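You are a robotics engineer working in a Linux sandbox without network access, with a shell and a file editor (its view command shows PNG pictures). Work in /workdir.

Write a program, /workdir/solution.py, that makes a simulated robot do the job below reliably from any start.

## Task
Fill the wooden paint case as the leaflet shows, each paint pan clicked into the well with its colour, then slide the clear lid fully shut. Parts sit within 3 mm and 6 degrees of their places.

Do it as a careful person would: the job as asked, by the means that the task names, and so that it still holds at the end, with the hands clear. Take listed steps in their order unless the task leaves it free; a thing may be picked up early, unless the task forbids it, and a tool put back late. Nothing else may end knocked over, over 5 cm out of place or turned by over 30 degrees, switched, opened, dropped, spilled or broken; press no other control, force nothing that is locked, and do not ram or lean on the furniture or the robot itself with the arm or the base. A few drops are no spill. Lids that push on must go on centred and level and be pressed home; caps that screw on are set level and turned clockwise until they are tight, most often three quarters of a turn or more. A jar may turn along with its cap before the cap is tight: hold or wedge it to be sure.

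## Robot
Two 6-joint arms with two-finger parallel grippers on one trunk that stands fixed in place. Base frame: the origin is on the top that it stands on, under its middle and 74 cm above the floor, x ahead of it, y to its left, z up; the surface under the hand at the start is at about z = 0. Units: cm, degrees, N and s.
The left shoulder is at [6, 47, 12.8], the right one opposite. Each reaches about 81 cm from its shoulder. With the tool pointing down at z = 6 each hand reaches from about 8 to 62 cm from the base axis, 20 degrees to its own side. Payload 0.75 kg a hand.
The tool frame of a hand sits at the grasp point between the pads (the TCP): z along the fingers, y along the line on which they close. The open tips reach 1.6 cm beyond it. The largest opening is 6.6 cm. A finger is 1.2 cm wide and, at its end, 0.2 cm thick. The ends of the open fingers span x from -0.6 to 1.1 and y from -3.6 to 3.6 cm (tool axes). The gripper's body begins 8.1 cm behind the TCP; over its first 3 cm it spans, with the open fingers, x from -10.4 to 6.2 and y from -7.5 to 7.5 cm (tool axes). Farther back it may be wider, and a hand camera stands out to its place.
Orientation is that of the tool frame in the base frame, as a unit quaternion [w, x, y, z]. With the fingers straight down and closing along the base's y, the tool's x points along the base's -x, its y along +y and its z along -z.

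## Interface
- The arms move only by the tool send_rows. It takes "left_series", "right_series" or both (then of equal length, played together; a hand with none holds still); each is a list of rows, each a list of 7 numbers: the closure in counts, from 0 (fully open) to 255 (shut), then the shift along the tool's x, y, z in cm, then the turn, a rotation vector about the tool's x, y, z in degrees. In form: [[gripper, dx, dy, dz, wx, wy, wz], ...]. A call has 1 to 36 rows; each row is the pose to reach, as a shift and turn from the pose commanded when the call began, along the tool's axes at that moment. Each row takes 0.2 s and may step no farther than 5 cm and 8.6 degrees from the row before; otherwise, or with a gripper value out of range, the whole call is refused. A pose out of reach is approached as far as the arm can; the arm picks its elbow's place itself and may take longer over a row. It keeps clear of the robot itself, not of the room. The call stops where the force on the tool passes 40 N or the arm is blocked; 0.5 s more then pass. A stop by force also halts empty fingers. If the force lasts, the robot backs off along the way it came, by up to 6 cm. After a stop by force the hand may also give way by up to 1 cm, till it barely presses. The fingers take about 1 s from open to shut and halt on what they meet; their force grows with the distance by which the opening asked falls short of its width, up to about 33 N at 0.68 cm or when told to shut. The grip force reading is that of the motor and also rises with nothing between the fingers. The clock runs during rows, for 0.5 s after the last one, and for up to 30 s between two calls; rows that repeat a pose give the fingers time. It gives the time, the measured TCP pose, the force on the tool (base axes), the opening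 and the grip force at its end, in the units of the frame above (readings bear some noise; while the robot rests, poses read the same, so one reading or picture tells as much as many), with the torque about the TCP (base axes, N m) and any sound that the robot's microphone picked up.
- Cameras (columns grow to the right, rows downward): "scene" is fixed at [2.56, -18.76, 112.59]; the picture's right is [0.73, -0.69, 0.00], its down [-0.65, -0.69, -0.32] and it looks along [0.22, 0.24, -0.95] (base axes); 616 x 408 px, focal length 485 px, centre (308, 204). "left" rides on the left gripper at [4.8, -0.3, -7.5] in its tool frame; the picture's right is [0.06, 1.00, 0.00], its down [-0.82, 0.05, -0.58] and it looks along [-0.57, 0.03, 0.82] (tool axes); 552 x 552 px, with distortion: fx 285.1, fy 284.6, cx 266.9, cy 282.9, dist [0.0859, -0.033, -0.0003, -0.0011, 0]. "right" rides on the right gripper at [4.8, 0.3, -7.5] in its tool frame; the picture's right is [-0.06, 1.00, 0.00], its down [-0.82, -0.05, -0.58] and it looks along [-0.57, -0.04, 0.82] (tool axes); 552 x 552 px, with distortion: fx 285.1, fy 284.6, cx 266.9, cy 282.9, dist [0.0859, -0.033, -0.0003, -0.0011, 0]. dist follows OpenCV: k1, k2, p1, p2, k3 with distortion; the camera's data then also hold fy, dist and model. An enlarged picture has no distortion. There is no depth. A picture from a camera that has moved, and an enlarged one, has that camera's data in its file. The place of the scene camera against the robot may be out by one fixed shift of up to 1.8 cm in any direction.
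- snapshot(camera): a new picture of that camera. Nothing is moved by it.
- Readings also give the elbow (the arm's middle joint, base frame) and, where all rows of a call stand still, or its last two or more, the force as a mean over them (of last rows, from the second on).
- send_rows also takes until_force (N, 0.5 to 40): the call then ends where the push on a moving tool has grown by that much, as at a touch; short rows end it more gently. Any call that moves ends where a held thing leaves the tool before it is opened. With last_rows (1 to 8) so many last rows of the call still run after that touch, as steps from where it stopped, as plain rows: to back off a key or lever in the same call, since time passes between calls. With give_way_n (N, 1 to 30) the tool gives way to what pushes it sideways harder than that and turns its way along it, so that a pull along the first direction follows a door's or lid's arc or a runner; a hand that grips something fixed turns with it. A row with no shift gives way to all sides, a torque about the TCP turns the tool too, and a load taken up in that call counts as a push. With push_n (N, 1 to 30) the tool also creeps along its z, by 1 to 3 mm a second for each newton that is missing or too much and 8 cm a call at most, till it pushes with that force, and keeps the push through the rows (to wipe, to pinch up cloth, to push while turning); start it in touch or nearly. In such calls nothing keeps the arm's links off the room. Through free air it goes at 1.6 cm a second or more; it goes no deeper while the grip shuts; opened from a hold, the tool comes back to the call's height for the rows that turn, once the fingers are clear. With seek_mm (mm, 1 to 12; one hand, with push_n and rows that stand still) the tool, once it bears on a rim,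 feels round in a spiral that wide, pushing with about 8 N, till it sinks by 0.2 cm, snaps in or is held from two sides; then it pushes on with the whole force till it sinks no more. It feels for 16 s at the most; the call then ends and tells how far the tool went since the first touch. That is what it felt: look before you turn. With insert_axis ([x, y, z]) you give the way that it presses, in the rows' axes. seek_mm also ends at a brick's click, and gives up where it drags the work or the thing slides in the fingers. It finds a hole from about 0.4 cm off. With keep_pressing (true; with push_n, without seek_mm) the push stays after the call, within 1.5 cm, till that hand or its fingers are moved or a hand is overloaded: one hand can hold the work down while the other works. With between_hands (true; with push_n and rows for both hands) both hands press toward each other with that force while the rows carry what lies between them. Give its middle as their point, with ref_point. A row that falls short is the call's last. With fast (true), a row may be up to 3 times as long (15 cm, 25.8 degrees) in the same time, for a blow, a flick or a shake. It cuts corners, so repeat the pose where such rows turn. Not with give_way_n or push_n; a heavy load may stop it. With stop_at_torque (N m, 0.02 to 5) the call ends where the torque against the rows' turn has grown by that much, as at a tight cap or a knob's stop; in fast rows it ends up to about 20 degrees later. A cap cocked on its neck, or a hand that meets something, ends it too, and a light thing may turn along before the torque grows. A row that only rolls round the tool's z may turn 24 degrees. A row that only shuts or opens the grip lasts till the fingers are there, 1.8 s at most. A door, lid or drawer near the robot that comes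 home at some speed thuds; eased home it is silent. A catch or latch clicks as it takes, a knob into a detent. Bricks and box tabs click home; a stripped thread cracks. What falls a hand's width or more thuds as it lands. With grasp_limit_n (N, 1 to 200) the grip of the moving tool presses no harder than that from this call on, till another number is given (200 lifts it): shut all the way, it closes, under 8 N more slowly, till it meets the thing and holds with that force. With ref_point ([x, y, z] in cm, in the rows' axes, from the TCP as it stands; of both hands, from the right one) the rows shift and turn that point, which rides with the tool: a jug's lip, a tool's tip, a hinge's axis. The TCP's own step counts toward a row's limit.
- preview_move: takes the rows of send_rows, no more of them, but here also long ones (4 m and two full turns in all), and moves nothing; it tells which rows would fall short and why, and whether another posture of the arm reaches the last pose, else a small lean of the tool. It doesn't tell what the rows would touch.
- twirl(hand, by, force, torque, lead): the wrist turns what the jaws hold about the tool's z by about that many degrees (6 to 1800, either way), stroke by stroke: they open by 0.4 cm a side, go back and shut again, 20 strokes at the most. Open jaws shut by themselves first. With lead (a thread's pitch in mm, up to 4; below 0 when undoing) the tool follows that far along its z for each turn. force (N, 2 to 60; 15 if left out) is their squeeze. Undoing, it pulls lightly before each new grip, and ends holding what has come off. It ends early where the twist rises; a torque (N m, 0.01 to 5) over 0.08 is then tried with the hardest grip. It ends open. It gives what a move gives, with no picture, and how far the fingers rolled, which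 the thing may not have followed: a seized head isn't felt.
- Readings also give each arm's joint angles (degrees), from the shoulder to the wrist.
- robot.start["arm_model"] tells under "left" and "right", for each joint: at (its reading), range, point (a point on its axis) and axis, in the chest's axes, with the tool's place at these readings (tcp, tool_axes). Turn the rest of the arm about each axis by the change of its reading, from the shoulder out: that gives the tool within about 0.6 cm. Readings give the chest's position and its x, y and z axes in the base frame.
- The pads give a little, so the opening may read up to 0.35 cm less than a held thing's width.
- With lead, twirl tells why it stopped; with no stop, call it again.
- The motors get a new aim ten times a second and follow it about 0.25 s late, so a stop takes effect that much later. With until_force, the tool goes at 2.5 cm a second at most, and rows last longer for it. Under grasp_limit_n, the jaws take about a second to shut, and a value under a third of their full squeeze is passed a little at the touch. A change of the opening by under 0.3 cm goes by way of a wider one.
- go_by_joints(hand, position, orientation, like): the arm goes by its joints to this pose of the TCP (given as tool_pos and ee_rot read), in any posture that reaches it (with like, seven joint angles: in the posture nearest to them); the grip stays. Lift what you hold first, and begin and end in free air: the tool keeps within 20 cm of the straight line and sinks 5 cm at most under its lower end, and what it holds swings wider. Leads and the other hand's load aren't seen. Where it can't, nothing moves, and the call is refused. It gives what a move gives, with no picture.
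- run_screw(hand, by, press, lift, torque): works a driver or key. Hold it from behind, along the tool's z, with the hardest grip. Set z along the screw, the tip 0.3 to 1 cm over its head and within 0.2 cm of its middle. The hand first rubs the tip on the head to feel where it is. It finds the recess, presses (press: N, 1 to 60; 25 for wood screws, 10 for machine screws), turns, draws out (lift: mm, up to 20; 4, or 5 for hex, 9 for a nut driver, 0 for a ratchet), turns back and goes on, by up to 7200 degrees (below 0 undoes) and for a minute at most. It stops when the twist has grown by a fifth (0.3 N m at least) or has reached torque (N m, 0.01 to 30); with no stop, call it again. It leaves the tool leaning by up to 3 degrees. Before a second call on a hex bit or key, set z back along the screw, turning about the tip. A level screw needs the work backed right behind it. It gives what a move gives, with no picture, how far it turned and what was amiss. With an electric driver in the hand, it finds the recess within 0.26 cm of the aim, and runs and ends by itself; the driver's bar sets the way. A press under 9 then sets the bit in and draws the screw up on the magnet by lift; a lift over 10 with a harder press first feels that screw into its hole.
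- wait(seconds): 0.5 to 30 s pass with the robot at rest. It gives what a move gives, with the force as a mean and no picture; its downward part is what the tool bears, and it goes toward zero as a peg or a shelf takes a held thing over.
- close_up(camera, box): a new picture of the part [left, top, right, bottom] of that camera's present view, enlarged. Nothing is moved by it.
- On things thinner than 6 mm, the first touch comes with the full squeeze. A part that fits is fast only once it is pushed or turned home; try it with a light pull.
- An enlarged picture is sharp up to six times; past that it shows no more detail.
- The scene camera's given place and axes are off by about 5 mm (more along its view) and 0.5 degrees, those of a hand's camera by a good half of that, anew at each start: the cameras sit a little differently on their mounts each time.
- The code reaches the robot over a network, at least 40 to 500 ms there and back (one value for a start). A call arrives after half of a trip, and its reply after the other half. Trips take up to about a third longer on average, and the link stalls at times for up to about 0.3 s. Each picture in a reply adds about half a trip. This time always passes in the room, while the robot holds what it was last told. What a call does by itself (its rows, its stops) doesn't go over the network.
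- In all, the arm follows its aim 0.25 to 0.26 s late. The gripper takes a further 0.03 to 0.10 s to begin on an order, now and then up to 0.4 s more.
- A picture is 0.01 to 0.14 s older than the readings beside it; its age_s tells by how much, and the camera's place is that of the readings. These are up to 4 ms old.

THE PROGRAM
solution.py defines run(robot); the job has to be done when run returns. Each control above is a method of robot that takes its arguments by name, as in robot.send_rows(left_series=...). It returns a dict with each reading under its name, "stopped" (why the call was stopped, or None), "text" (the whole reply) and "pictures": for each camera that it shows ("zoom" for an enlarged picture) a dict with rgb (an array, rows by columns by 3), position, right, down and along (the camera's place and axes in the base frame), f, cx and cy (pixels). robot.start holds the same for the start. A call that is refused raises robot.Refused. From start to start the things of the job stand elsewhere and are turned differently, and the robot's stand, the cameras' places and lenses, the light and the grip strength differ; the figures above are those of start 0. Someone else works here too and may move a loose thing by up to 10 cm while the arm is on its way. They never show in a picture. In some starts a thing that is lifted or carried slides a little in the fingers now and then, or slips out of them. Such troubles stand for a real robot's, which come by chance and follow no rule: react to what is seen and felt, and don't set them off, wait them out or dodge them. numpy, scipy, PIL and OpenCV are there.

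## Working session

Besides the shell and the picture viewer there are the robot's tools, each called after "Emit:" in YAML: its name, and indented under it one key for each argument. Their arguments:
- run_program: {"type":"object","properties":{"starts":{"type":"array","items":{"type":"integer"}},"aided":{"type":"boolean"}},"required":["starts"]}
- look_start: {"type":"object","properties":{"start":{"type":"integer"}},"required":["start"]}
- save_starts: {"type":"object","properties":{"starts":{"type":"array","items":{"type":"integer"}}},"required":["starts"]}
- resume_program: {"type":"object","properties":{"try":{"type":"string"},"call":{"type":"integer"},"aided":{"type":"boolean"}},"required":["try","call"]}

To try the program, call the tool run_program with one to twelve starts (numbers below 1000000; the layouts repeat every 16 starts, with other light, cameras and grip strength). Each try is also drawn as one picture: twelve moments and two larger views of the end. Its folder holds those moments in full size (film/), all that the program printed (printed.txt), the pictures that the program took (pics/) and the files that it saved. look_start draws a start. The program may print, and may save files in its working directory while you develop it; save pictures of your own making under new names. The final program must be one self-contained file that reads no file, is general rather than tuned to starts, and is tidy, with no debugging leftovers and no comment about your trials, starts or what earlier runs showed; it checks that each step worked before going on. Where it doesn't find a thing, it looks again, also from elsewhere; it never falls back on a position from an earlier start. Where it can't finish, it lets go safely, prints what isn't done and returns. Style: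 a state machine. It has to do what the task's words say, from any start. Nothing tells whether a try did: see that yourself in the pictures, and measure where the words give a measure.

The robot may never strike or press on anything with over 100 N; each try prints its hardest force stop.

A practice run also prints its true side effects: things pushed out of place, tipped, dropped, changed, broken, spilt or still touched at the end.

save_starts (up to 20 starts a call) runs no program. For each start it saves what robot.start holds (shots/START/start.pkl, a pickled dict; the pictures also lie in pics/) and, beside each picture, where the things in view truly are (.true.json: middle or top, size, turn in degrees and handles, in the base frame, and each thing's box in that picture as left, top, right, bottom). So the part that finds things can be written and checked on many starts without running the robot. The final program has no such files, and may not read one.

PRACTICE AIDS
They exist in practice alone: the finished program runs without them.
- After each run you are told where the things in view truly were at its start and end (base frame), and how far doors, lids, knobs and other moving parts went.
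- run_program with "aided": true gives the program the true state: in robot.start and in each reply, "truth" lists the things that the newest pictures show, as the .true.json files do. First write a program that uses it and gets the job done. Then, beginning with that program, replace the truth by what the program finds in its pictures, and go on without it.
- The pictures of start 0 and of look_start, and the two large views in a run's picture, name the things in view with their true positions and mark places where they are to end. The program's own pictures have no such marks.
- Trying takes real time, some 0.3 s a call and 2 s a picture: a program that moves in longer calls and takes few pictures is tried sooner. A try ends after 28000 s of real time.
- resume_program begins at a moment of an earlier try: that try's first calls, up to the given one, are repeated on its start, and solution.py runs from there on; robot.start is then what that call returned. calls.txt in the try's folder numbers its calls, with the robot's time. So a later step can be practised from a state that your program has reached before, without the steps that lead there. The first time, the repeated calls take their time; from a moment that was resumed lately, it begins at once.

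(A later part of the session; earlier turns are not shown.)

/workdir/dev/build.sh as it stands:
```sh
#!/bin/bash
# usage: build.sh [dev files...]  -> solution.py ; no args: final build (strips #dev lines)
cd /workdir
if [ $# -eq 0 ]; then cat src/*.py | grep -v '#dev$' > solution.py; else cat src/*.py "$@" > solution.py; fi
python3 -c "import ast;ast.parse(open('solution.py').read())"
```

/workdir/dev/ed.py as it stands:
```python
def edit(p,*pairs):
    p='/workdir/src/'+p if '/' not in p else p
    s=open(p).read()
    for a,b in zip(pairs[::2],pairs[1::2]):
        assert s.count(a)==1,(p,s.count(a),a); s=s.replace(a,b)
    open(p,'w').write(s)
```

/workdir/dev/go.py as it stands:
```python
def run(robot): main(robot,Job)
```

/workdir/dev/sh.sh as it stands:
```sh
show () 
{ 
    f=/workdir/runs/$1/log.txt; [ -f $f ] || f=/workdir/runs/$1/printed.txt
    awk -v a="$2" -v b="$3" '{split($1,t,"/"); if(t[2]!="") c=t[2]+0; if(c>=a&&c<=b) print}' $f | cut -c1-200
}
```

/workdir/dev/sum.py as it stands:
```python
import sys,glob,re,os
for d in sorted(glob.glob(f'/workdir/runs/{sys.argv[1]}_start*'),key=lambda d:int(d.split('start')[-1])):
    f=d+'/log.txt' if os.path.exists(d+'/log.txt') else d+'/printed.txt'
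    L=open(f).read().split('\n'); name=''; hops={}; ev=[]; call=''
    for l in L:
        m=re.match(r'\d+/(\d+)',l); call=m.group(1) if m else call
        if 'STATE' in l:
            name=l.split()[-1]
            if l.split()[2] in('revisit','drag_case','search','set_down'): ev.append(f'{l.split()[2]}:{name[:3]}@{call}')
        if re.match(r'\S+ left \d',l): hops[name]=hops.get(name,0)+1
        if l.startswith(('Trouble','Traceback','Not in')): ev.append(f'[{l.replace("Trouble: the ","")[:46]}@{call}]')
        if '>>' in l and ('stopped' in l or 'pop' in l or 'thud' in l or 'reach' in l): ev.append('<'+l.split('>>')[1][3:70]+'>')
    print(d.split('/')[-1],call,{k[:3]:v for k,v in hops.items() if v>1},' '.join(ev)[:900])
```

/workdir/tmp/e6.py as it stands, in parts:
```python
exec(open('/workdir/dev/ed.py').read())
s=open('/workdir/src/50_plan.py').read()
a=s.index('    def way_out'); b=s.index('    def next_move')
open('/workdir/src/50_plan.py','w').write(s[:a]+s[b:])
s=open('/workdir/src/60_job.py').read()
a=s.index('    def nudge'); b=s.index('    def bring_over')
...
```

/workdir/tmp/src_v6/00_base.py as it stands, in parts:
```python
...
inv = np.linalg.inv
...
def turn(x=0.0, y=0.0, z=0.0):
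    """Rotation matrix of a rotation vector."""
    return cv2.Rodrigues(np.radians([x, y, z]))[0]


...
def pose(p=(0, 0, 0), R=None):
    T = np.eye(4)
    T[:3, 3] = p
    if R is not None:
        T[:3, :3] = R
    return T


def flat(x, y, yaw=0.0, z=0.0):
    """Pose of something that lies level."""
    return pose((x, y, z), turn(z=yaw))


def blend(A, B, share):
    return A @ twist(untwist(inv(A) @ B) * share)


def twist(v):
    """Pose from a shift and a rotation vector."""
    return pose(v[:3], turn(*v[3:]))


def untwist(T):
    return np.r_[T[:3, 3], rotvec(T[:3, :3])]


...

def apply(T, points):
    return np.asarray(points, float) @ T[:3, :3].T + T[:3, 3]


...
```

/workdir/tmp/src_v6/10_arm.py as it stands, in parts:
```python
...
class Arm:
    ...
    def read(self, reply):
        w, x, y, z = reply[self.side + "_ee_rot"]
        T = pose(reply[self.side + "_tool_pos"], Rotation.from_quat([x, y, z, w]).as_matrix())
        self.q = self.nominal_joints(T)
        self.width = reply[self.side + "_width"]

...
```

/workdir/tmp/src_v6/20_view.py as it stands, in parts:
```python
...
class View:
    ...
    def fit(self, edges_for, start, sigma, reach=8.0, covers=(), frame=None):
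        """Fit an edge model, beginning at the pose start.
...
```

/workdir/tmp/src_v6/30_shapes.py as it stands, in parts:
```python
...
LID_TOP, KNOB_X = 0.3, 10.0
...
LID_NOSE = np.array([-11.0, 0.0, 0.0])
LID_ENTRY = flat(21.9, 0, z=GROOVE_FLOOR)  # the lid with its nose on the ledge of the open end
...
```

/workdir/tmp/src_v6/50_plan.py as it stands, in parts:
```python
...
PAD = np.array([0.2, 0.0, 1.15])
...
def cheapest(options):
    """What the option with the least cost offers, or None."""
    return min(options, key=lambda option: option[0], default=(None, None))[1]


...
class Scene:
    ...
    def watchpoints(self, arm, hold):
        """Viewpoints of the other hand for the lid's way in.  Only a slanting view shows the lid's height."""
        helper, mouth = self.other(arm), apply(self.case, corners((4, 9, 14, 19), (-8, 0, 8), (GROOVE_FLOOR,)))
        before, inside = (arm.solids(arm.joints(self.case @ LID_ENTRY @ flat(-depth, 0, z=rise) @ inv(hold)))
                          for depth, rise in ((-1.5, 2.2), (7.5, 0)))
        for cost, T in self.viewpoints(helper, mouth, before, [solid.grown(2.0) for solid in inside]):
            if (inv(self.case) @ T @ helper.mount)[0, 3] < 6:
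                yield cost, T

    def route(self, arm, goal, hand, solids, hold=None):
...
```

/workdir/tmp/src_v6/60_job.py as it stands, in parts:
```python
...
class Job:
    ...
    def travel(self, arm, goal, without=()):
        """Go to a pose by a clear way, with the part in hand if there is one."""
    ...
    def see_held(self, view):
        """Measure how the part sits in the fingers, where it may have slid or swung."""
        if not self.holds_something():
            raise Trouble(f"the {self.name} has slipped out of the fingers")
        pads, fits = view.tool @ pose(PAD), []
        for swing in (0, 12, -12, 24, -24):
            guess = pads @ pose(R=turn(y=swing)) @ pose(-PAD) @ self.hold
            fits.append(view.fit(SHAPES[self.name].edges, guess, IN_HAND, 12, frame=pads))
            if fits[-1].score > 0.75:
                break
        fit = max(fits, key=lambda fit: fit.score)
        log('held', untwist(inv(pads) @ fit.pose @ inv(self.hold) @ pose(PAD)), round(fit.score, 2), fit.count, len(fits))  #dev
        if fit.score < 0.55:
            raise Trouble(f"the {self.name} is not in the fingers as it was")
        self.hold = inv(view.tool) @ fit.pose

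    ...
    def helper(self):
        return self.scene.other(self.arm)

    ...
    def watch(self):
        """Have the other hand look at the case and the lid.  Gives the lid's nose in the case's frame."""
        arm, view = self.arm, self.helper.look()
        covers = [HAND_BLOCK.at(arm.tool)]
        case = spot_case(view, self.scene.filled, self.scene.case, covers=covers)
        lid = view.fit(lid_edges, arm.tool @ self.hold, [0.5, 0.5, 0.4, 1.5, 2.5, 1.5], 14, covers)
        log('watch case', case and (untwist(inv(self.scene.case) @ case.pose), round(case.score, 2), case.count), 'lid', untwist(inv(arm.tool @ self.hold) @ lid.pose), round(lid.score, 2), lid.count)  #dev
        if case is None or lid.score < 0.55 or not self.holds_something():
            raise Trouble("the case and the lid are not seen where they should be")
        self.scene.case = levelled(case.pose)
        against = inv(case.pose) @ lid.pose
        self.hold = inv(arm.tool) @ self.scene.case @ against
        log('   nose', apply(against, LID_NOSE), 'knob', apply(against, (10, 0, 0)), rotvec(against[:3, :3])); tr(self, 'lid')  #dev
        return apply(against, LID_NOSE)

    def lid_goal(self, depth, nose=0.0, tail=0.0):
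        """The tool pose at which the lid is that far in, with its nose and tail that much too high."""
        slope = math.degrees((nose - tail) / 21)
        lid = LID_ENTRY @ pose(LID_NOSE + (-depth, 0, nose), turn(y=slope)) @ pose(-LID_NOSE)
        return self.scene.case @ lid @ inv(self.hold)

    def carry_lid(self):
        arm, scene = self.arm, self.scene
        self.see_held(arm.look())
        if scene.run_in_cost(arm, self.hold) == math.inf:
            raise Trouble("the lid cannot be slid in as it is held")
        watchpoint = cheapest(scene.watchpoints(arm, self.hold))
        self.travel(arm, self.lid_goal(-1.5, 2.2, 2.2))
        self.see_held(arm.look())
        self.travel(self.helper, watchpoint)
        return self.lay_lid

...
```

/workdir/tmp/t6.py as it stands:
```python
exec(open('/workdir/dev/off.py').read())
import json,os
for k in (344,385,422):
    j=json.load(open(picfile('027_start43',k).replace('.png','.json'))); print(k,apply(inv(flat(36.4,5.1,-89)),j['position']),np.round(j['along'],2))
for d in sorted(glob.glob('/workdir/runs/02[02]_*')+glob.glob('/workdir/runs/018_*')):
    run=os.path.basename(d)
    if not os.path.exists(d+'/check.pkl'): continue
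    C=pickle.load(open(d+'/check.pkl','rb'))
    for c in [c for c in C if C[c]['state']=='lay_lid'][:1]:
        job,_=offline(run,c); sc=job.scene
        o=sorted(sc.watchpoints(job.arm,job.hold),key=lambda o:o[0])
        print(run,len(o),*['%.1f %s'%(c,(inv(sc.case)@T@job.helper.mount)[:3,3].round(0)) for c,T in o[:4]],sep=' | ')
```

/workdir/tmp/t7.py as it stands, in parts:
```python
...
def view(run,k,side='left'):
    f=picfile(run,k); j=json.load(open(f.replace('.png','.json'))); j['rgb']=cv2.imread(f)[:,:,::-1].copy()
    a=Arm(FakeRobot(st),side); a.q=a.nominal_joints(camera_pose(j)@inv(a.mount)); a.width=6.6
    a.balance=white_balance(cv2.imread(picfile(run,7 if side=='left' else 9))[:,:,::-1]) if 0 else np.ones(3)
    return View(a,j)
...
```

```bash
cd /workdir; cat > tmp/e7.py <<'E'
exec(open('/workdir/dev/ed.py').read())
edit('60_job.py','''        lid = view.fit(lid_edges, arm.tool @ self.hold, [0.5, 0.5, 0.4, 1.5, 2.5, 1.5], 14, covers)
''','''        guesses = [arm.tool @ self.hold @ swung((KNOB_X, 0, 0), swing) for swing in (0, 2, -2, 4)]
        lid = max((view.fit(lid_edges, guess, [0.5, 0.5, 0.4, 1.5, 2.5, 1.5], 14, covers) for guess in guesses),
                  key=lambda fit: fit.score)
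''','''            guess = pads @ pose(R=turn(y=swing)) @ pose(-PAD) @ self.hold
''','''            guess = view.tool @ swung(PAD, swing) @ self.hold
''','''        lid = LID_ENTRY @ pose(LID_NOSE + (-depth, 0, nose), turn(y=slope)) @ pose(-LID_NOSE)
        return self.scene.case @ lid @ inv(self.hold)
''','''        return self.scene.case @ LID_ENTRY @ flat(-depth, 0, z=nose) @ swung(LID_NOSE, slope) @ inv(self.hold)
''','''        watchpoint = cheapest(scene.watchpoints(arm, self.hold))
''','''        watchpoints = sorted(scene.watchpoints(arm, self.hold), key=lambda option: option[0])[:4]
''','''        self.travel(self.helper, watchpoint)
''','''        self.travel(self.helper, watchpoints[self.troubles["lid"] % len(watchpoints)][1])
''')
edit('00_base.py','''def apply(T, points):''','''def swung(point, angle):
    """A turn about the y axis through a point."""
    return pose(point, turn(y=angle)) @ pose(np.negative(point))


def apply(T, points):''','''def blend(A, B, share):
    return A @ twist(untwist(inv(A) @ B) * share)


''','')
edit('50_plan.py','''            if (inv(self.case) @ T @ helper.mount)[0, 3] < 6:
                yield cost, T
''','''            x, y, z = (inv(self.case @ LID_ENTRY) @ T @ helper.mount)[:3, 3]
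            if x < LID_NOSE[0] - 5:
                yield cost + max(0, 40 - math.degrees(math.atan2(z, math.hypot(x, y)))) / 8, T
''','''Viewpoints of the other hand for the lid's way in.  Only a slanting view shows the lid's height.''',
'''Viewpoints of the other hand for the lid's way in: slanting, to show its height, but not grazing.''')
E
grep -n "blend(" src/*.py; python3 tmp/e7.py; sed -i '/for k in (344/,+1d' tmp/t6.py; python3 tmp/t6.py; grep -n "go_by_joints" runs/027_start40/calls.txt
```

```text
src/00_base.py:60:def blend(A, B, share):
018_start1 | 51 | 3.7 [-2.  0. 22.] | 4.1 [-5.  0. 26.] | 4.4 [ 0. -6. 28.] | 4.4 [ 0.  6. 28.]
018_start10 | 55 | 4.2 [-3. -4. 27.] | 4.4 [-0. -6. 22.] | 4.5 [-1. -3. 23.] | 4.5 [ 2. -5. 19.]
018_start12 | 47 | 4.5 [-1. -1. 23.] | 4.5 [-1. -5. 22.] | 4.6 [ 6. -6. 30.] | 4.6 [ 3.  1. 30.]
018_start13 | 53 | 3.8 [ 0. -1. 29.] | 4.1 [ 6.  5. 30.] | 4.1 [-5. -1. 26.] | 4.2 [ 3.  3. 25.]
018_start14 | 42 | 4.8 [ 1. -8. 28.] | 4.9 [-2. -0. 28.] | 5.0 [ 3. -7. 24.] | 5.1 [ 0. -0. 24.]
018_start15 | 45 | 4.2 [ 1. -2. 24.] | 4.2 [ 2. -5. 19.] | 4.3 [-3. -3. 27.] | 4.4 [-0. -6. 22.]
018_start3 | 45 | 4.5 [-1. -6. 22.] | 4.5 [-1. -2. 23.] | 4.6 [ 3.  0. 30.] | 4.9 [-2. -2. 28.]
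018_start8 | 43 | 4.5 [-1. -0. 23.] | 4.5 [-1. -4. 22.] | 4.9 [-2.  0. 28.] | 4.9 [-4. -5. 26.]
018_start9 | 35 | 4.2 [-3. -6. 27.] | 4.3 [  2. -12.  27.] | 4.4 [ 1. -8. 22.] | 4.4 [ 1. -4. 24.]
020_start16 | 14 | 6.7 [-4. 10. 25.] | 6.9 [-6.  3. 25.] | 7.4 [-9. 12. 19.] | 7.6 [-11.   9.  18.]
020_start18 | 42 | 4.9 [-2.  2. 28.] | 5.1 [ 1.  2. 24.] | 5.5 [-0. 12. 26.] | 5.7 [ 2.  9. 28.]
020_start20 | 45 | 4.2 [ 1. -2. 24.] | 4.2 [ 2. -5. 19.] | 4.3 [-3. -3. 27.] | 4.4 [-0. -6. 22.]
020_start21 | 47 | 3.9 [ 5. -1. 25.] | 4.2 [ 1. -3. 24.] | 4.2 [-3. -5. 27.] | 4.3 [  1. -12.  27.]
020_start22 | 42 | 4.2 [  2. -12.  27.] | 4.3 [-2. -6. 27.] | 4.3 [ 1. -8. 22.] | 4.5 [ 0. -5. 23.]
020_start25 | 35 | 3.9 [ 5. -1. 25.] | 4.2 [-3. -6. 27.] | 4.3 [  2. -12.  27.] | 4.4 [ 1. -8. 22.]
020_start27 | 45 | 4.2 [ 2. -5. 19.] | 4.3 [-3. -4. 27.] | 4.3 [  0. -11.  27.] | 4.4 [-0. -6. 22.]
020_start30 | 42 | 4.8 [ 1. -8. 28.] | 4.9 [-2. -1. 28.] | 5.0 [ 3. -7. 24.] | 5.1 [ 0. -0. 24.]
022_start32 | 12 | 6.7 [-4. 10. 25.] | 7.0 [-6.  3. 25.] | 7.3 [-9. 12. 19.] | 7.5 [-11.   9.  18.]
022_start33 | 50 | 4.1 [-5. -1. 26.] | 4.4 [ 1. -6. 28.] | 4.4 [ 0.  5. 28.] | 4.4 [-2. -5. 22.]
022_start35 | 44 | 4.4 [-1. -6. 22.] | 4.5 [-1. -2. 23.] | 4.6 [ 3.  0. 30.] | 4.9 [ 2. -9. 28.]
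022_start36 | 45 | 4.2 [ 1. -2. 24.] | 4.2 [ 2. -5. 19.] | 4.3 [-3. -3. 27.] | 4.4 [-0. -6. 22.]
022_start37 | 44 | 4.2 [-3. -3. 27.] | 4.2 [ 2. -5. 19.] | 4.3 [  0. -10.  27.] | 4.4 [-0. -6. 22.]
022_start38 | 28 | 4.6 [ 3. -6. 24.] | 4.8 [ 4. -7. 29.] | 4.9 [  4. -14.  26.] | 5.0 [ 4. -3. 30.]
1:1 0.8 s go_by_joints
3:3 2.8 s go_by_joints
252:252 369.0 s go_by_joints
253:253 369.9 s go_by_joints
```

```bash
cd /workdir; dev/build.sh dev/spy.py dev/go.py
```

```text
(no output)
```

Emit:
run_program:
  starts: [43,44,45,46,47,49,50,51,52,53]
  aided: true

```text
start 43: the program ran to its end; ended at 586 s after 389 calls; force stops 0; side effects: none; picture: runs/028_start43/film.png
truly, at the start (base frame, cm): wooden paint case middle [36.3, 5.0, 2.2], turned -89.0 degrees; mixing palette middle [23.3, 4.8, 0.8], turned 7.0 degrees; paint brush middle [13.5, -4.8, 0.6], turned 93.0 degrees; eraser middle [3.6, -8.9, 0.8], turned -84.0 degrees; clear sliding lid middle [32.8, -25.0, 1.1], turned -129.0 degrees; yellow paint pan middle [21.0, 32.0, 0.8], turned -89.0 degrees; orange paint pan middle [4.7, 10.5, 0.8], turned -91.0 degrees; red paint pan middle [48.4, 21.4, 0.8], turned -18.0 degrees; purple paint pan middle [41.1, 23.0, 0.8], turned -135.0 degrees; blue paint pan middle [19.4, 19.7, 0.8], turned -166.0 degrees; green paint pan middle [21.7, 26.9, 0.8], turned -166.0 degrees; leaflet middle [60.6, -4.6, 13.3], turned -89.0 degrees
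truly, at the end (base frame, cm): wooden paint case middle [36.3, 5.0, 2.2], turned -89.0 degrees; mixing palette middle [38.3, -2.7, 2.5], turned 91.0 degrees; paint brush middle [31.4, 7.7, 2.5], turned -89.0 degrees; eraser middle [31.6, -2.5, 2.5], turned 91.0 degrees; clear sliding lid middle [36.4, 4.6, 4.5], turned -89.0 degrees; yellow paint pan middle [40.6, 12.4, 2.5], turned -127.0 degrees; orange paint pan middle [40.7, 7.4, 2.5], turned -136.0 degrees; red paint pan middle [40.8, 2.4, 2.5], turned 49.0 degrees; purple paint pan middle [35.6, 12.3, 2.5], turned 170.0 degrees; blue paint pan middle [35.7, 7.3, 2.5], turned -144.0 degrees; green paint pan middle [35.8, 2.3, 2.5], turned -153.0 degrees; taped stock carton middle [63.5, -45.0, 6.5], turned -88.0 degrees
Trouble: the fingers did not close on the red.
The case is filled and its lid is shut.

start 44: the program ran to its end; ended at 524 s after 385 calls; force stops 0; side effects: none; picture: runs/028_start44/film.png
truly, at the start (base frame, cm): wooden paint case middle [34.0, 4.0, 2.2], turned -90.0 degrees; mixing palette middle [4.8, -14.8, 0.8], turned 141.0 degrees; paint brush middle [23.0, -6.0, 0.6], turned -91.0 degrees; eraser middle [17.3, -7.3, 0.8], turned 34.0 degrees; clear sliding lid middle [40.8, -25.5, 1.1], turned -87.0 degrees; yellow paint pan middle [31.4, 32.7, 0.8], turned -44.0 degrees; orange paint pan middle [13.2, 9.2, 0.8], turned -142.0 degrees; red paint pan middle [30.8, 25.8, 0.8], turned -38.0 degrees; purple paint pan middle [17.6, 3.5, 0.8], turned 100.0 degrees; blue paint pan middle [46.6, 4.2, 0.8], turned -146.0 degrees; green paint pan middle [22.4, 21.3, 0.8], turned 124.0 degrees; leaflet middle [61.2, 5.2, 13.3], turned -91.0 degrees
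truly, at the end (base frame, cm): wooden paint case middle [34.2, 3.2, 2.2], turned -83.0 degrees; mixing palette middle [37.0, -4.2, 2.5], turned -82.0 degrees; paint brush middle [28.9, 5.4, 2.5], turned -82.0 degrees; eraser middle [30.3, -4.8, 2.5], turned 98.0 degrees; clear sliding lid middle [34.3, 2.8, 4.5], turned -82.0 degrees; purple paint pan middle [32.6, 10.4, 2.5], turned 105.0 degrees; green paint pan middle [34.0, 0.5, 2.5], turned 139.0 degrees; taped stock carton middle [63.5, -45.0, 6.5], turned -88.0 degrees
The case is filled and its lid is shut.

start 45: the program ran to its end; ended at 782 s after 575 calls; force stops 0; side effects: none; picture: runs/028_start45/film.png
truly, at the start (base frame, cm): wooden paint case middle [30.8, 10.9, 2.2], turned -4.0 degrees; mixing palette middle [7.0, -12.9, 0.8], turned 99.0 degrees; paint brush middle [10.5, 13.1, 0.6], turned 27.0 degrees; eraser middle [9.2, -1.2, 0.8], turned 98.0 degrees; clear sliding lid middle [30.0, -30.5, 1.1], turned 161.0 degrees; yellow paint pan middle [22.5, 42.9, 0.8], turned -47.0 degrees; orange paint pan middle [31.3, 37.9, 0.8], turned -150.0 degrees; purple paint pan middle [22.5, -7.3, 0.8], turned 109.0 degrees; blue paint pan middle [10.1, 22.7, 0.8], turned -1.0 degrees; green paint pan middle [37.4, 31.8, 0.8], turned 20.0 degrees; leaflet middle [55.5, 6.2, 13.3], turned -86.0 degrees
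truly, at the end (base frame, cm): wooden paint case middle [28.9, 10.2, 2.2], turned -74.0 degrees; mixing palette middle [32.9, 3.4, 2.5], turned -74.0 degrees; paint brush middle [23.4, 11.4, 2.5], turned -74.0 degrees; eraser middle [26.4, 1.6, 2.5], turned 106.0 degrees; clear sliding lid middle [29.1, 9.8, 4.5], turned -74.0 degrees; yellow paint pan middle [31.1, 18.4, 2.5], turned 160.0 degrees; orange paint pan middle [32.5, 13.6, 2.5], turned 83.0 degrees; red paint pan middle [33.9, 8.8, 2.5], turned -26.0 degrees; purple paint pan middle [26.3, 17.1, 2.5], turned 114.0 degrees; blue paint pan middle [27.7, 12.3, 2.5], turned -34.0 degrees; green paint pan middle [29.1, 7.4, 2.5], turned -75.0 degrees; taped stock carton middle [58.5, -40.0, 6.5], turned -88.0 degrees; taped stock carton middle [58.5, -75.0, 5.5], turned -92.0 degrees
Trouble: the brush does not sit in its place.
Trouble: the brush is no longer where it was seen.
Trouble: the fingers did not close on the brush.
Trouble: the fingers did not close on the brush.
Trouble: the fingers did not close on the brush.
Trouble: the fingers do not get down round the brush.
Trouble: the fingers did not close on the brush.
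Trouble: the brush was not lifted.
The case is filled and its lid is shut.

start 46: the program ran to its end; ended at 617 s after 445 calls; force stops 0; side effects: none; picture: runs/028_start46/film.png
truly, at the start (base frame, cm): wooden paint case middle [37.1, -5.6, 2.2], turned -75.0 degrees; mixing palette middle [22.9, -36.9, 0.8], turned 93.0 degrees; paint brush middle [18.9, -9.3, 0.6], turned -98.0 degrees; eraser middle [16.2, -24.3, 0.8], turned -20.0 degrees; clear sliding lid middle [40.0, -32.6, 1.1], turned -91.0 degrees; orange paint pan middle [17.4, 10.9, 0.8], turned 129.0 degrees; red paint pan middle [29.9, 21.0, 0.8], turned 36.0 degrees; purple paint pan middle [12.9, -7.8, 0.8], turned -143.0 degrees; blue paint pan middle [37.5, 15.3, 0.8], turned 153.0 degrees; green paint pan middle [38.0, 29.7, 0.8], turned -133.0 degrees; leaflet middle [60.2, -4.7, 13.3], turned -91.0 degrees
truly, at the end (base frame, cm): wooden paint case middle [37.1, -5.0, 2.2], turned -82.0 degrees; mixing palette middle [40.2, -12.3, 2.5], turned 98.0 degrees; paint brush middle [31.9, -3.0, 2.5], turned -82.0 degrees; eraser middle [33.4, -13.0, 2.5], turned 99.0 degrees; clear sliding lid middle [37.2, -5.4, 4.5], turned -82.0 degrees; yellow paint pan middle [40.4, 2.9, 2.5], turned 12.0 degrees; orange paint pan middle [41.1, -2.0, 2.5], turned 55.0 degrees; red paint pan middle [41.9, -7.0, 2.5], turned -41.0 degrees; purple paint pan middle [35.4, 2.2, 2.5], turned -135.0 degrees; blue paint pan middle [36.2, -2.8, 2.5], turned 129.0 degrees; green paint pan middle [36.9, -7.7, 2.5], turned 123.0 degrees; taped stock carton middle [63.5, -55.0, 6.5], turned -88.0 degrees
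Trouble: the fingers did not close on the green.
The case is filled and its lid is shut.

start 47: the program ran to its end; ended at 516 s after 411 calls; force stops 0; side effects: none; picture: runs/028_start47/film.png
truly, at the start (base frame, cm): wooden paint case middle [33.7, 4.0, 2.2], turned -91.0 degrees; mixing palette middle [18.7, -25.0, 0.8], turned -160.0 degrees; paint brush middle [20.9, 7.2, 0.6], turned -86.0 degrees; eraser middle [9.3, -5.8, 0.8], turned 43.0 degrees; clear sliding lid middle [36.6, -22.2, 1.1], turned -94.0 degrees; yellow paint pan middle [34.9, 23.7, 0.8], turned 134.0 degrees; orange paint pan middle [24.4, 24.4, 0.8], turned -150.0 degrees; red paint pan middle [41.1, 25.9, 0.8], turned -42.0 degrees; purple paint pan middle [48.2, 32.5, 0.8], turned 148.0 degrees; blue paint pan middle [25.1, 40.6, 0.8], turned -178.0 degrees; green paint pan middle [13.0, 8.3, 0.8], turned 101.0 degrees; leaflet middle [59.4, -2.0, 13.3], turned -94.0 degrees
truly, at the end (base frame, cm): wooden paint case middle [33.7, 4.0, 2.2], turned -91.0 degrees; mixing palette middle [35.4, -3.8, 2.5], turned -90.0 degrees; paint brush middle [28.7, 6.8, 2.5], turned -91.0 degrees; eraser middle [28.7, -3.6, 2.5], turned 89.0 degrees; clear sliding lid middle [33.7, 3.5, 4.5], turned -91.0 degrees; yellow paint pan middle [38.2, 11.2, 2.5], turned 81.0 degrees; orange paint pan middle [38.1, 6.2, 2.5], turned -100.0 degrees; red paint pan middle [38.1, 1.2, 2.5], turned -44.0 degrees; purple paint pan middle [33.2, 11.3, 2.5], turned 75.0 degrees; blue paint pan middle [33.1, 6.3, 2.5], turned 147.0 degrees; green paint pan middle [33.1, 1.3, 2.5], turned 135.0 degrees; taped stock carton middle [63.5, -45.0, 6.5], turned -88.0 degrees
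The case is filled and its lid is shut.

start 49: the program ran to its end; ended at 874 s after 521 calls; force stops 0; side effects: none; picture: runs/028_start49/film.png
truly, at the start (base frame, cm): wooden paint case middle [36.3, -0.8, 2.2], turned -5.0 degrees; mixing palette middle [11.4, -22.6, 0.8], turned 45.0 degrees; paint brush middle [17.8, 6.7, 0.6], turned -95.0 degrees; eraser middle [18.8, -9.4, 0.8], turned 165.0 degrees; clear sliding lid middle [34.9, -31.1, 1.1], turned -137.0 degrees; yellow paint pan middle [34.1, 19.9, 0.8], turned 162.0 degrees; orange paint pan middle [31.5, 26.3, 0.8], turned -87.0 degrees; red paint pan middle [25.4, 14.4, 0.8], turned -68.0 degrees; purple paint pan middle [42.0, 37.2, 0.8], turned -133.0 degrees; blue paint pan middle [11.1, 0.8, 0.8], turned -8.0 degrees; green paint pan middle [16.2, 17.7, 0.8], turned -113.0 degrees; leaflet middle [60.8, 2.5, 13.3], turned -92.0 degrees
truly, at the end (base frame, cm): wooden paint case middle [30.2, -3.8, 2.2], turned -29.0 degrees; mixing palette middle [37.9, -6.0, 2.5], turned 151.0 degrees; paint brush middle [26.1, -7.2, 2.6], turned -29.0 degrees; eraser middle [34.5, -11.8, 2.5], turned 151.0 degrees; clear sliding lid middle [34.9, -31.1, 1.1], turned -137.0 degrees; yellow paint pan middle [26.0, 3.6, 2.5], turned 79.0 degrees; orange paint pan middle [30.4, 1.1, 2.5], turned -159.0 degrees; red paint pan middle [34.8, -1.3, 2.5], turned -122.0 degrees; purple paint pan middle [23.6, -0.8, 2.5], turned -166.0 degrees; blue paint pan middle [27.9, -3.2, 2.5], turned 0.0 degrees; green paint pan middle [32.3, -5.7, 2.5], turned -130.0 degrees; taped stock carton middle [63.5, -45.0, 6.5], turned -88.0 degrees
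Trouble: the brush does not sit in its place.
Trouble: the fingers did not close on the brush.
Trouble: the fingers did not close on the brush.
Trouble: the fingers did not close on the brush.
Trouble: the fingers did not close on the brush.
Trouble: the fingers do not get down round the brush.
Trouble: the fingers do not get down round the brush.
Trouble: the fingers did not close on the brush.
Trouble: the fingers did not close on the brush.
Not in place: brush, lid.

start 50: the program ran to its end; ended at 527 s after 356 calls; force stops 0; side effects: none; picture: runs/028_start50/film.png
truly, at the start (base frame, cm): wooden paint case middle [34.1, 9.2, 2.2], turned 95.0 degrees; mixing palette middle [15.4, -15.6, 0.8], turned 177.0 degrees; paint brush middle [15.7, 20.2, 0.6], turned -70.0 degrees; eraser middle [7.3, -11.7, 0.8], turned -4.0 degrees; clear sliding lid middle [34.1, -22.0, 1.1], turned -95.0 degrees; yellow paint pan middle [39.4, 32.0, 0.8], turned 88.0 degrees; orange paint pan middle [8.3, 28.9, 0.8], turned 112.0 degrees; red paint pan middle [24.3, 31.9, 0.8], turned -126.0 degrees; purple paint pan middle [36.5, 26.2, 0.8], turned -110.0 degrees; blue paint pan middle [19.3, 39.4, 0.8], turned -99.0 degrees; green paint pan middle [45.4, 25.3, 0.8], turned 59.0 degrees; leaflet middle [60.7, 9.4, 13.3], turned -92.0 degrees
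truly, at the end (base frame, cm): wooden paint case middle [34.2, 9.1, 2.2], turned 95.0 degrees; mixing palette middle [31.6, 16.6, 2.5], turned 95.0 degrees; paint brush middle [15.7, 20.2, 0.6], turned -70.0 degrees; eraser middle [-2.4, -6.5, 0.8], turned -5.0 degrees; clear sliding lid middle [34.1, -22.0, 1.1], turned -95.0 degrees; yellow paint pan middle [30.5, 1.4, 2.5], turned 24.0 degrees; orange paint pan middle [30.0, 6.4, 2.5], turned -170.0 degrees; red paint pan middle [29.5, 11.4, 2.5], turned -101.0 degrees; purple paint pan middle [35.4, 1.9, 2.5], turned -151.0 degrees; blue paint pan middle [35.0, 6.9, 2.5], turned -119.0 degrees; green paint pan middle [34.5, 11.9, 2.5], turned 70.0 degrees; taped stock carton middle [63.5, -40.0, 6.5], turned -88.0 degrees
Trouble: the eraser is no longer where it was seen.
Trouble: there is no clear way for the right hand.
Trouble: there is no clear way for the right hand.
Trouble: there is no clear way for the right hand.
Trouble: there is no clear way for the right hand.
Trouble: there is no clear way for the right hand.
Trouble: there is no clear way for the right hand.
Trouble: there is no clear way for the right hand.
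Trouble: there is no clear way for the right hand.
Not in place: eraser, brush, lid.

start 51: the program ran to its end; ended at 540 s after 370 calls; force stops 0; side effects: none; picture: runs/028_start51/film.png
truly, at the start (base frame, cm): wooden paint case middle [31.3, 3.3, 2.2], turned -92.0 degrees; mixing palette middle [15.0, -20.0, 0.8], turned -3.0 degrees; paint brush middle [15.4, -6.6, 0.6], turned -106.0 degrees; eraser middle [4.8, -23.3, 0.8], turned -25.0 degrees; clear sliding lid middle [24.1, -39.0, 1.1], turned 73.0 degrees; yellow paint pan middle [12.4, 24.5, 0.8], turned -41.0 degrees; orange paint pan middle [28.4, 30.0, 0.8], turned 22.0 degrees; red paint pan middle [24.0, 23.3, 0.8], turned 43.0 degrees; purple paint pan middle [35.2, 24.0, 0.8], turned 63.0 degrees; blue paint pan middle [8.7, -5.6, 0.8], turned 33.0 degrees; green paint pan middle [13.2, 12.4, 0.8], turned 166.0 degrees; leaflet middle [56.2, 2.2, 13.3], turned -89.0 degrees
truly, at the end (base frame, cm): wooden paint case middle [31.3, 3.3, 2.2], turned -92.0 degrees; mixing palette middle [33.0, -4.4, 2.5], turned 88.0 degrees; paint brush middle [26.6, 6.1, 2.5], turned -92.0 degrees; eraser middle [26.1, -4.0, 2.5], turned -92.0 degrees; clear sliding lid middle [31.4, 2.9, 4.5], turned -92.0 degrees; yellow paint pan middle [36.0, 10.5, 2.5], turned -17.0 degrees; orange paint pan middle [35.8, 5.5, 2.5], turned 58.0 degrees; red paint pan middle [35.6, 0.5, 2.5], turned 83.0 degrees; purple paint pan middle [31.0, 10.6, 2.5], turned 5.0 degrees; blue paint pan middle [30.8, 5.6, 2.5], turned -47.0 degrees; green paint pan middle [30.6, 0.7, 2.5], turned -164.0 degrees; taped stock carton middle [58.5, -50.0, 6.5], turned -88.0 degrees
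The case is filled and its lid is shut.

start 52: the program ran to its end; ended at 514 s after 380 calls; force stops 0; side effects: none; picture: runs/028_start52/film.png
truly, at the start (base frame, cm): wooden paint case middle [34.0, 4.0, 2.2], turned -90.0 degrees; mixing palette middle [19.7, -28.6, 0.8], turned -32.0 degrees; paint brush middle [38.6, -13.4, 0.6], turned -165.0 degrees; eraser middle [25.1, -12.7, 0.8], turned 171.0 degrees; clear sliding lid middle [38.3, -38.9, 1.1], turned 113.0 degrees; yellow paint pan middle [22.0, 20.3, 0.8], turned -151.0 degrees; orange paint pan middle [30.6, 29.0, 0.8], turned 108.0 degrees; red paint pan middle [21.9, -3.7, 0.8], turned -70.0 degrees; purple paint pan middle [17.7, 4.7, 0.8], turned -128.0 degrees; blue paint pan middle [41.9, 26.1, 0.8], turned 13.0 degrees; green paint pan middle [34.3, 21.9, 0.8], turned -78.0 degrees; leaflet middle [61.1, 4.0, 13.3], turned -90.0 degrees
truly, at the end (base frame, cm): wooden paint case middle [34.0, 4.0, 2.2], turned -90.0 degrees; mixing palette middle [35.9, -3.7, 2.5], turned 90.0 degrees; paint brush middle [29.1, 6.9, 2.5], turned -90.0 degrees; eraser middle [29.2, -3.5, 2.5], turned -90.0 degrees; clear sliding lid middle [34.0, 3.6, 4.5], turned -90.0 degrees; yellow paint pan middle [38.4, 11.4, 2.5], turned -176.0 degrees; orange paint pan middle [38.4, 6.4, 2.5], turned 144.0 degrees; red paint pan middle [38.4, 1.4, 2.5], turned -78.0 degrees; purple paint pan middle [33.4, 11.3, 2.5], turned -129.0 degrees; blue paint pan middle [33.4, 6.3, 2.5], turned -14.0 degrees; green paint pan middle [33.4, 1.3, 2.5], turned -88.0 degrees; taped stock carton middle [63.5, -45.0, 6.5], turned -88.0 degrees
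The case is filled and its lid is shut.

start 53: the program ran to its end; ended at 481 s after 363 calls; force stops 0; side effects: none; picture: runs/028_start53/film.png
truly, at the start (base frame, cm): wooden paint case middle [34.0, 4.0, 2.2], turned -90.0 degrees; mixing palette middle [25.1, -13.0, 0.8], turned -109.0 degrees; eraser middle [44.2, -13.1, 0.8], turned -82.0 degrees; clear sliding lid middle [27.0, -31.1, 1.1], turned 84.0 degrees; yellow paint pan middle [20.7, 25.4, 0.8], turned 18.0 degrees; orange paint pan middle [14.8, 25.5, 0.8], turned -154.0 degrees; red paint pan middle [47.0, 6.9, 0.8], turned 103.0 degrees; purple paint pan middle [16.8, 2.0, 0.8], turned -50.0 degrees; blue paint pan middle [14.6, 32.9, 0.8], turned -96.0 degrees; green paint pan middle [49.8, 32.4, 0.8], turned -38.0 degrees; leaflet middle [60.6, 3.9, 13.3], turned -91.0 degrees
truly, at the end (base frame, cm): wooden paint case middle [34.0, 4.0, 2.2], turned -90.0 degrees; mixing palette middle [35.9, -3.6, 2.5], turned -90.0 degrees; paint brush middle [29.1, 7.0, 2.5], turned -90.0 degrees; eraser middle [29.1, -3.5, 2.5], turned -90.0 degrees; clear sliding lid middle [34.1, 3.6, 4.5], turned -90.0 degrees; yellow paint pan middle [38.4, 11.3, 2.5], turned -18.0 degrees; orange paint pan middle [38.4, 6.3, 2.5], turned -67.0 degrees; red paint pan middle [38.4, 1.3, 2.5], turned 74.0 degrees; purple paint pan middle [33.4, 11.3, 2.5], turned -58.0 degrees; blue paint pan middle [33.4, 6.3, 2.5], turned -81.0 degrees; green paint pan middle [33.4, 1.3, 2.5], turned -87.0 degrees; taped stock carton middle [63.5, -45.0, 6.5], turned -88.0 degrees
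The case is filled and its lid is shut.
```

```bash
cd /workdir; python3 dev/sum.py 028 | cut -c1-420; source dev/sh.sh; for s in 45 49; do c=$(grep -m1 "STATE carry brush" runs/028_start$s/log.txt | sed 's#.*/\([0-9]*\) .*#\1#'); echo == $s; show 028_start$s $((c-9)) $((c+48)) | grep -v "line \|STATE \|locate\| case (\|seated [royglpe]\|seated bl" | cut -c1-135; done
```

```text
028_start43 387 {} [fingers did not close on the red.@70] search:red@75 set_down:era@290
028_start44 383 {} drag_case:bru@305
028_start45 573 {'bru': 2} set_down:pal@256 set_down:era@300 drag_case:lid@365 [brush does not sit in its place.@378] search:bru@380 [brush is no longer where it was seen.@385] search:bru@389 [fingers did not close on the brush.@400] search:bru@405 [fingers did not close on the brush.@423] search:bru@428 [fingers did not close on the brush.@440] search:bru@445 [fingers do not get down round the brush.@453] [fingers d
028_start46 443 {'pal': 2} set_down:red@71 set_down:gre@192 [fingers did not close on the green.@211] search:gre@216 drag_case:lid@399
028_start47 408 {'era': 4} set_down:era@280
028_start49 515 {'pal': 2, 'era': 2} drag_case:era@290 drag_case:lid@371 [brush does not sit in its place.@384] search:bru@386 [fingers did not close on the brush.@396] search:bru@401 [fingers did not close on the brush.@416] search:bru@421 [fingers did not close on the brush.@431] search:bru@436 [fingers did not close on the brush.@450] search:bru@455 [fingers do not get down round the brush.@468] [fingers do not ge
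028_start50 350 {} set_down:pal@248 [eraser is no longer where it was seen.@288] search:era@292 set_down:era@307 [Trouble: there is no clear way for the right h@307] set_down:era@311 [Trouble: there is no clear way for the right h@311] set_down:era@315 [Trouble: there is no clear way for the right h@315] set_down:era@319 [Trouble: there is no clear way for the right h@319] set_down:era@323 [Trouble: there is no clear
028_start51 368 {} 
028_start52 378 {'pal': 2} 
028_start53 361 {} 
== 45
436/336    truth eraser [-0.14  0.    2.5 ] yaw 0.0 tilt 0 [1.7, 3.2] case [30.8, 10.9, 2.2] -4.0 0
436/336 plan brush left 0.55 [11.79 13.93  1.88] pitch 0 width 1.2 3.2 spot False
439/338 part [ 0.11 -0.03 -0.12 -0.    0.07  0.03] 0.99 118
442/340    lower [-0.04  0.03  0.57  0.25  0.16  0.07] -0.1
443/341    lower [-0.01 -0.08  0.2   0.17  0.01 -0.03] -1.1
444/342    lower [-0.    0.04 -0.05  0.73  0.15 -0.03] -2.8
445/343 grasped [ 0.01  0.03 -0.05  0.62  0.12 -0.03] 1.1
449/346 held [-0.01  0.    0.14  0.49 -0.51 -0.08] 0.91 69 1
451/348 held [ 0.   -0.01  0.01 -0.11 -0.56  0.13] 1.0 76 1
451/348    lower [-0.14  0.2   0.2   0.56 -0.37 -0.  ] -0.3
452/349    lower [-0.12  0.13 -0.1   0.34  0.09 -0.1 ] -1.7
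453/351    lower [ 0.1  -0.17  0.35 -0.24 -0.25 -0.32] 0.1
454/352    lower [ 0.05 -0.06 -0.02  0.23  0.08  0.03] -0.6
454/352 left 0 -0.020105091748098936 [ 0.05 -0.06 -0.02  0.23  0.08  0.03]
458/357    truth brush [ 0.04 -0.    2.5 ] yaw 0.0 tilt 0 [2.0, 3.1] case [30.8, 10.9, 2.2] -4.0 0
458/357 seated brush [ 0.08 -0.06 -0.   -0.   -0.03  0.39] 1.0 118 rise 0.0
461/359 seated brush [ 0.07 -0.15 -0.01  0.01  0.04  0.59] 0.96 129 rise 0.0
461/359 plan case left 0.16 [31.61 18.99  4.3 ] pitch 0 width 1.0 2.4 spot [ 26.57  10.95   0.     0.     0.   -49.52]
468/363    lower [-0.01  0.03  0.44  0.11  0.02 -0.01] -0.9
469/364    lower [-0.05  0.07  0.09  0.35  0.36 -0.  ] -1.4
470/365 grasped [-0.03  0.05  0.04  0.35  0.36  0.  ] 0.96
481/368    truth lid [ 23.65 -32.32   1.1 ] yaw -164.0 tilt 0 [0.0, 2.1] case [28.8, 9.8, 2.2] -35.0 0
490/375 seated brush [ 0.17 -0.19 -0.    0.    0.    0.07] 0.81 108 rise 0.0
499/378 seated brush [ 0.61 -0.06 -0.    0.    0.01  0.12] 0.89 76 rise 0.0
Trouble: the brush does not sit in its place.
502/382 found brush [ 26.49   5.09   2.11   0.     0.   144.78]
502/382    truth brush [ 0.61 -0.17  2.6 ] yaw 0.0 tilt 0 [1.9, 3.2] case [28.8, 9.8, 2.2] -35.0 0
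502/382 plan brush left 2.72 [25.43  5.84  3.99] pitch 0 width 1.2 2.2 spot [ 24.  -4.   0.   0.   0. 135.]
512/385 part [ 0.24 -0.2  -0.24  1.65  5.6  -5.14] 0.38 33
Trouble: the brush is no longer where it was seen.
518/391 found brush [ 23.91   6.89   1.87   0.     0.   -35.24]
518/391    truth brush [ 0.61 -0.17  2.6 ] yaw 0.0 tilt 0 [1.9, 3.2] case [28.8, 9.8, 2.2] -35.0 0
518/391 plan brush left 3.78 [25.1   6.05  3.91] pitch 12 width 1.2 2.2 spot [ 24.  -4.   0.   0.   0. -45.]
== 49
530/339    truth eraser [-0.08  0.07  2.5 ] yaw 0.0 tilt 0 [1.7, 3.2] case [35.6, -3.0, 2.2] 1.0 0
530/339 plan brush right 0.46 [18.09  5.68  1.88] pitch 0 width 1.2 3.2 spot False
537/341 part [ 0.03 -0.09 -0.09  0.    0.03 -0.29] 0.95 129
541/343    lower [-0.01 -0.06  0.25 -0.26  0.11  0.24] -2.2
542/344    lower [-0.06 -0.11 -0.03 -0.43  0.11  0.06] -1.3
544/345 grasped [-0.04 -0.09 -0.05 -0.43  0.12 -0.1 ] 1.09
553/348 held [-0.03  0.01  0.16 -0.01 -0.84  0.27] 0.99 92 1
556/350 held [ 0.   -0.    0.    0.03 -0.09 -0.01] 0.99 92 1
556/350    lower [-0.1  -0.09  0.49 -0.02  0.46 -0.03] 0.7
557/351    lower [ 0.12  0.02  0.08 -0.02  0.   -0.17] -0.7
560/354    lower [ 0.04 -0.    0.4  -0.6   0.34 -0.31] 0.8
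561/355    lower [-0.03 -0.1  -0.03 -1.07  0.66  0.01] -0.6
561/355 left 0 -0.0314654710108071 [-0.03 -0.1  -0.03 -1.07  0.66  0.01]
567/360    truth brush [ 0.01 -0.05  2.5 ] yaw 0.0 tilt 0 [2.0, 3.1] case [35.6, -3.0, 2.2] 1.0 0
567/360 seated brush [-0.01 -0.08 -0.01  0.    0.03 -0.09] 0.96 129 rise 0.0
572/362 seated brush [-0.   -0.03 -0.    0.01  0.03 -0.22] 0.91 123 rise 0.0
572/362 plan case left 0.2 [36.14  5.36  4.3 ] pitch 0 width 1.0 2.4 spot [ 27.93  -2.74   0.     0.     0.   -43.67]
585/367    lower [ 0.18 -0.08  0.56  0.15  0.18  0.04] -4.4
586/368    lower [ 0.12 -0.13  0.53  0.15  0.07  0.04] 0.9
587/369    lower [-0.06  0.11  0.12  1.08  0.75  0.03] -0.7
588/370    lower [-0.08  0.08 -0.09  1.08  0.75  0.04] -1.0
590/371 grasped [-0.12  0.02 -0.13  1.08  0.75  0.04] 1.02
603/374    truth lid [ 16.85 -21.51   1.1 ] yaw -108.0 tilt 0 [0.0, 2.1] case [30.2, -3.9, 2.2] -29.0 0
617/381 seated brush [ 0.78 -0.11 -0.    0.01  0.   -0.1 ] 0.93 126 rise 0.0
626/384 seated brush [ 0.88 -0.11 -0.01  0.01  0.04  0.02] 1.0 118 rise 0.0
Trouble: the brush does not sit in its place.
632/388 found brush [ 26.49  -7.02   1.97   0.     0.   -29.07]
632/388    truth brush [ 0.86 -0.06  2.6 ] yaw 0.0 tilt 0 [1.9, 3.2] case [30.2, -3.9, 2.2] -29.0 0
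632/388 plan brush right 2.95 [27.62 -7.65  3.85] pitch 0 width 1.2 2.2 spot [ 16.   8.   0.  -0.  -0. -90.]
638/390 part [ 0.1   0.1  -0.24 -0.69  7.15  1.45] 0.8 49
642/392    lower [-0.05  0.03  0.5  -0.15 -0.05  0.11] -0.7
643/393    lower [-0.01  0.12  0.35  0.13  0.11  0.11] 1.2
644/394    lower [-0.01  0.09  0.27 -0.1   0.16  0.09] 3.4
```

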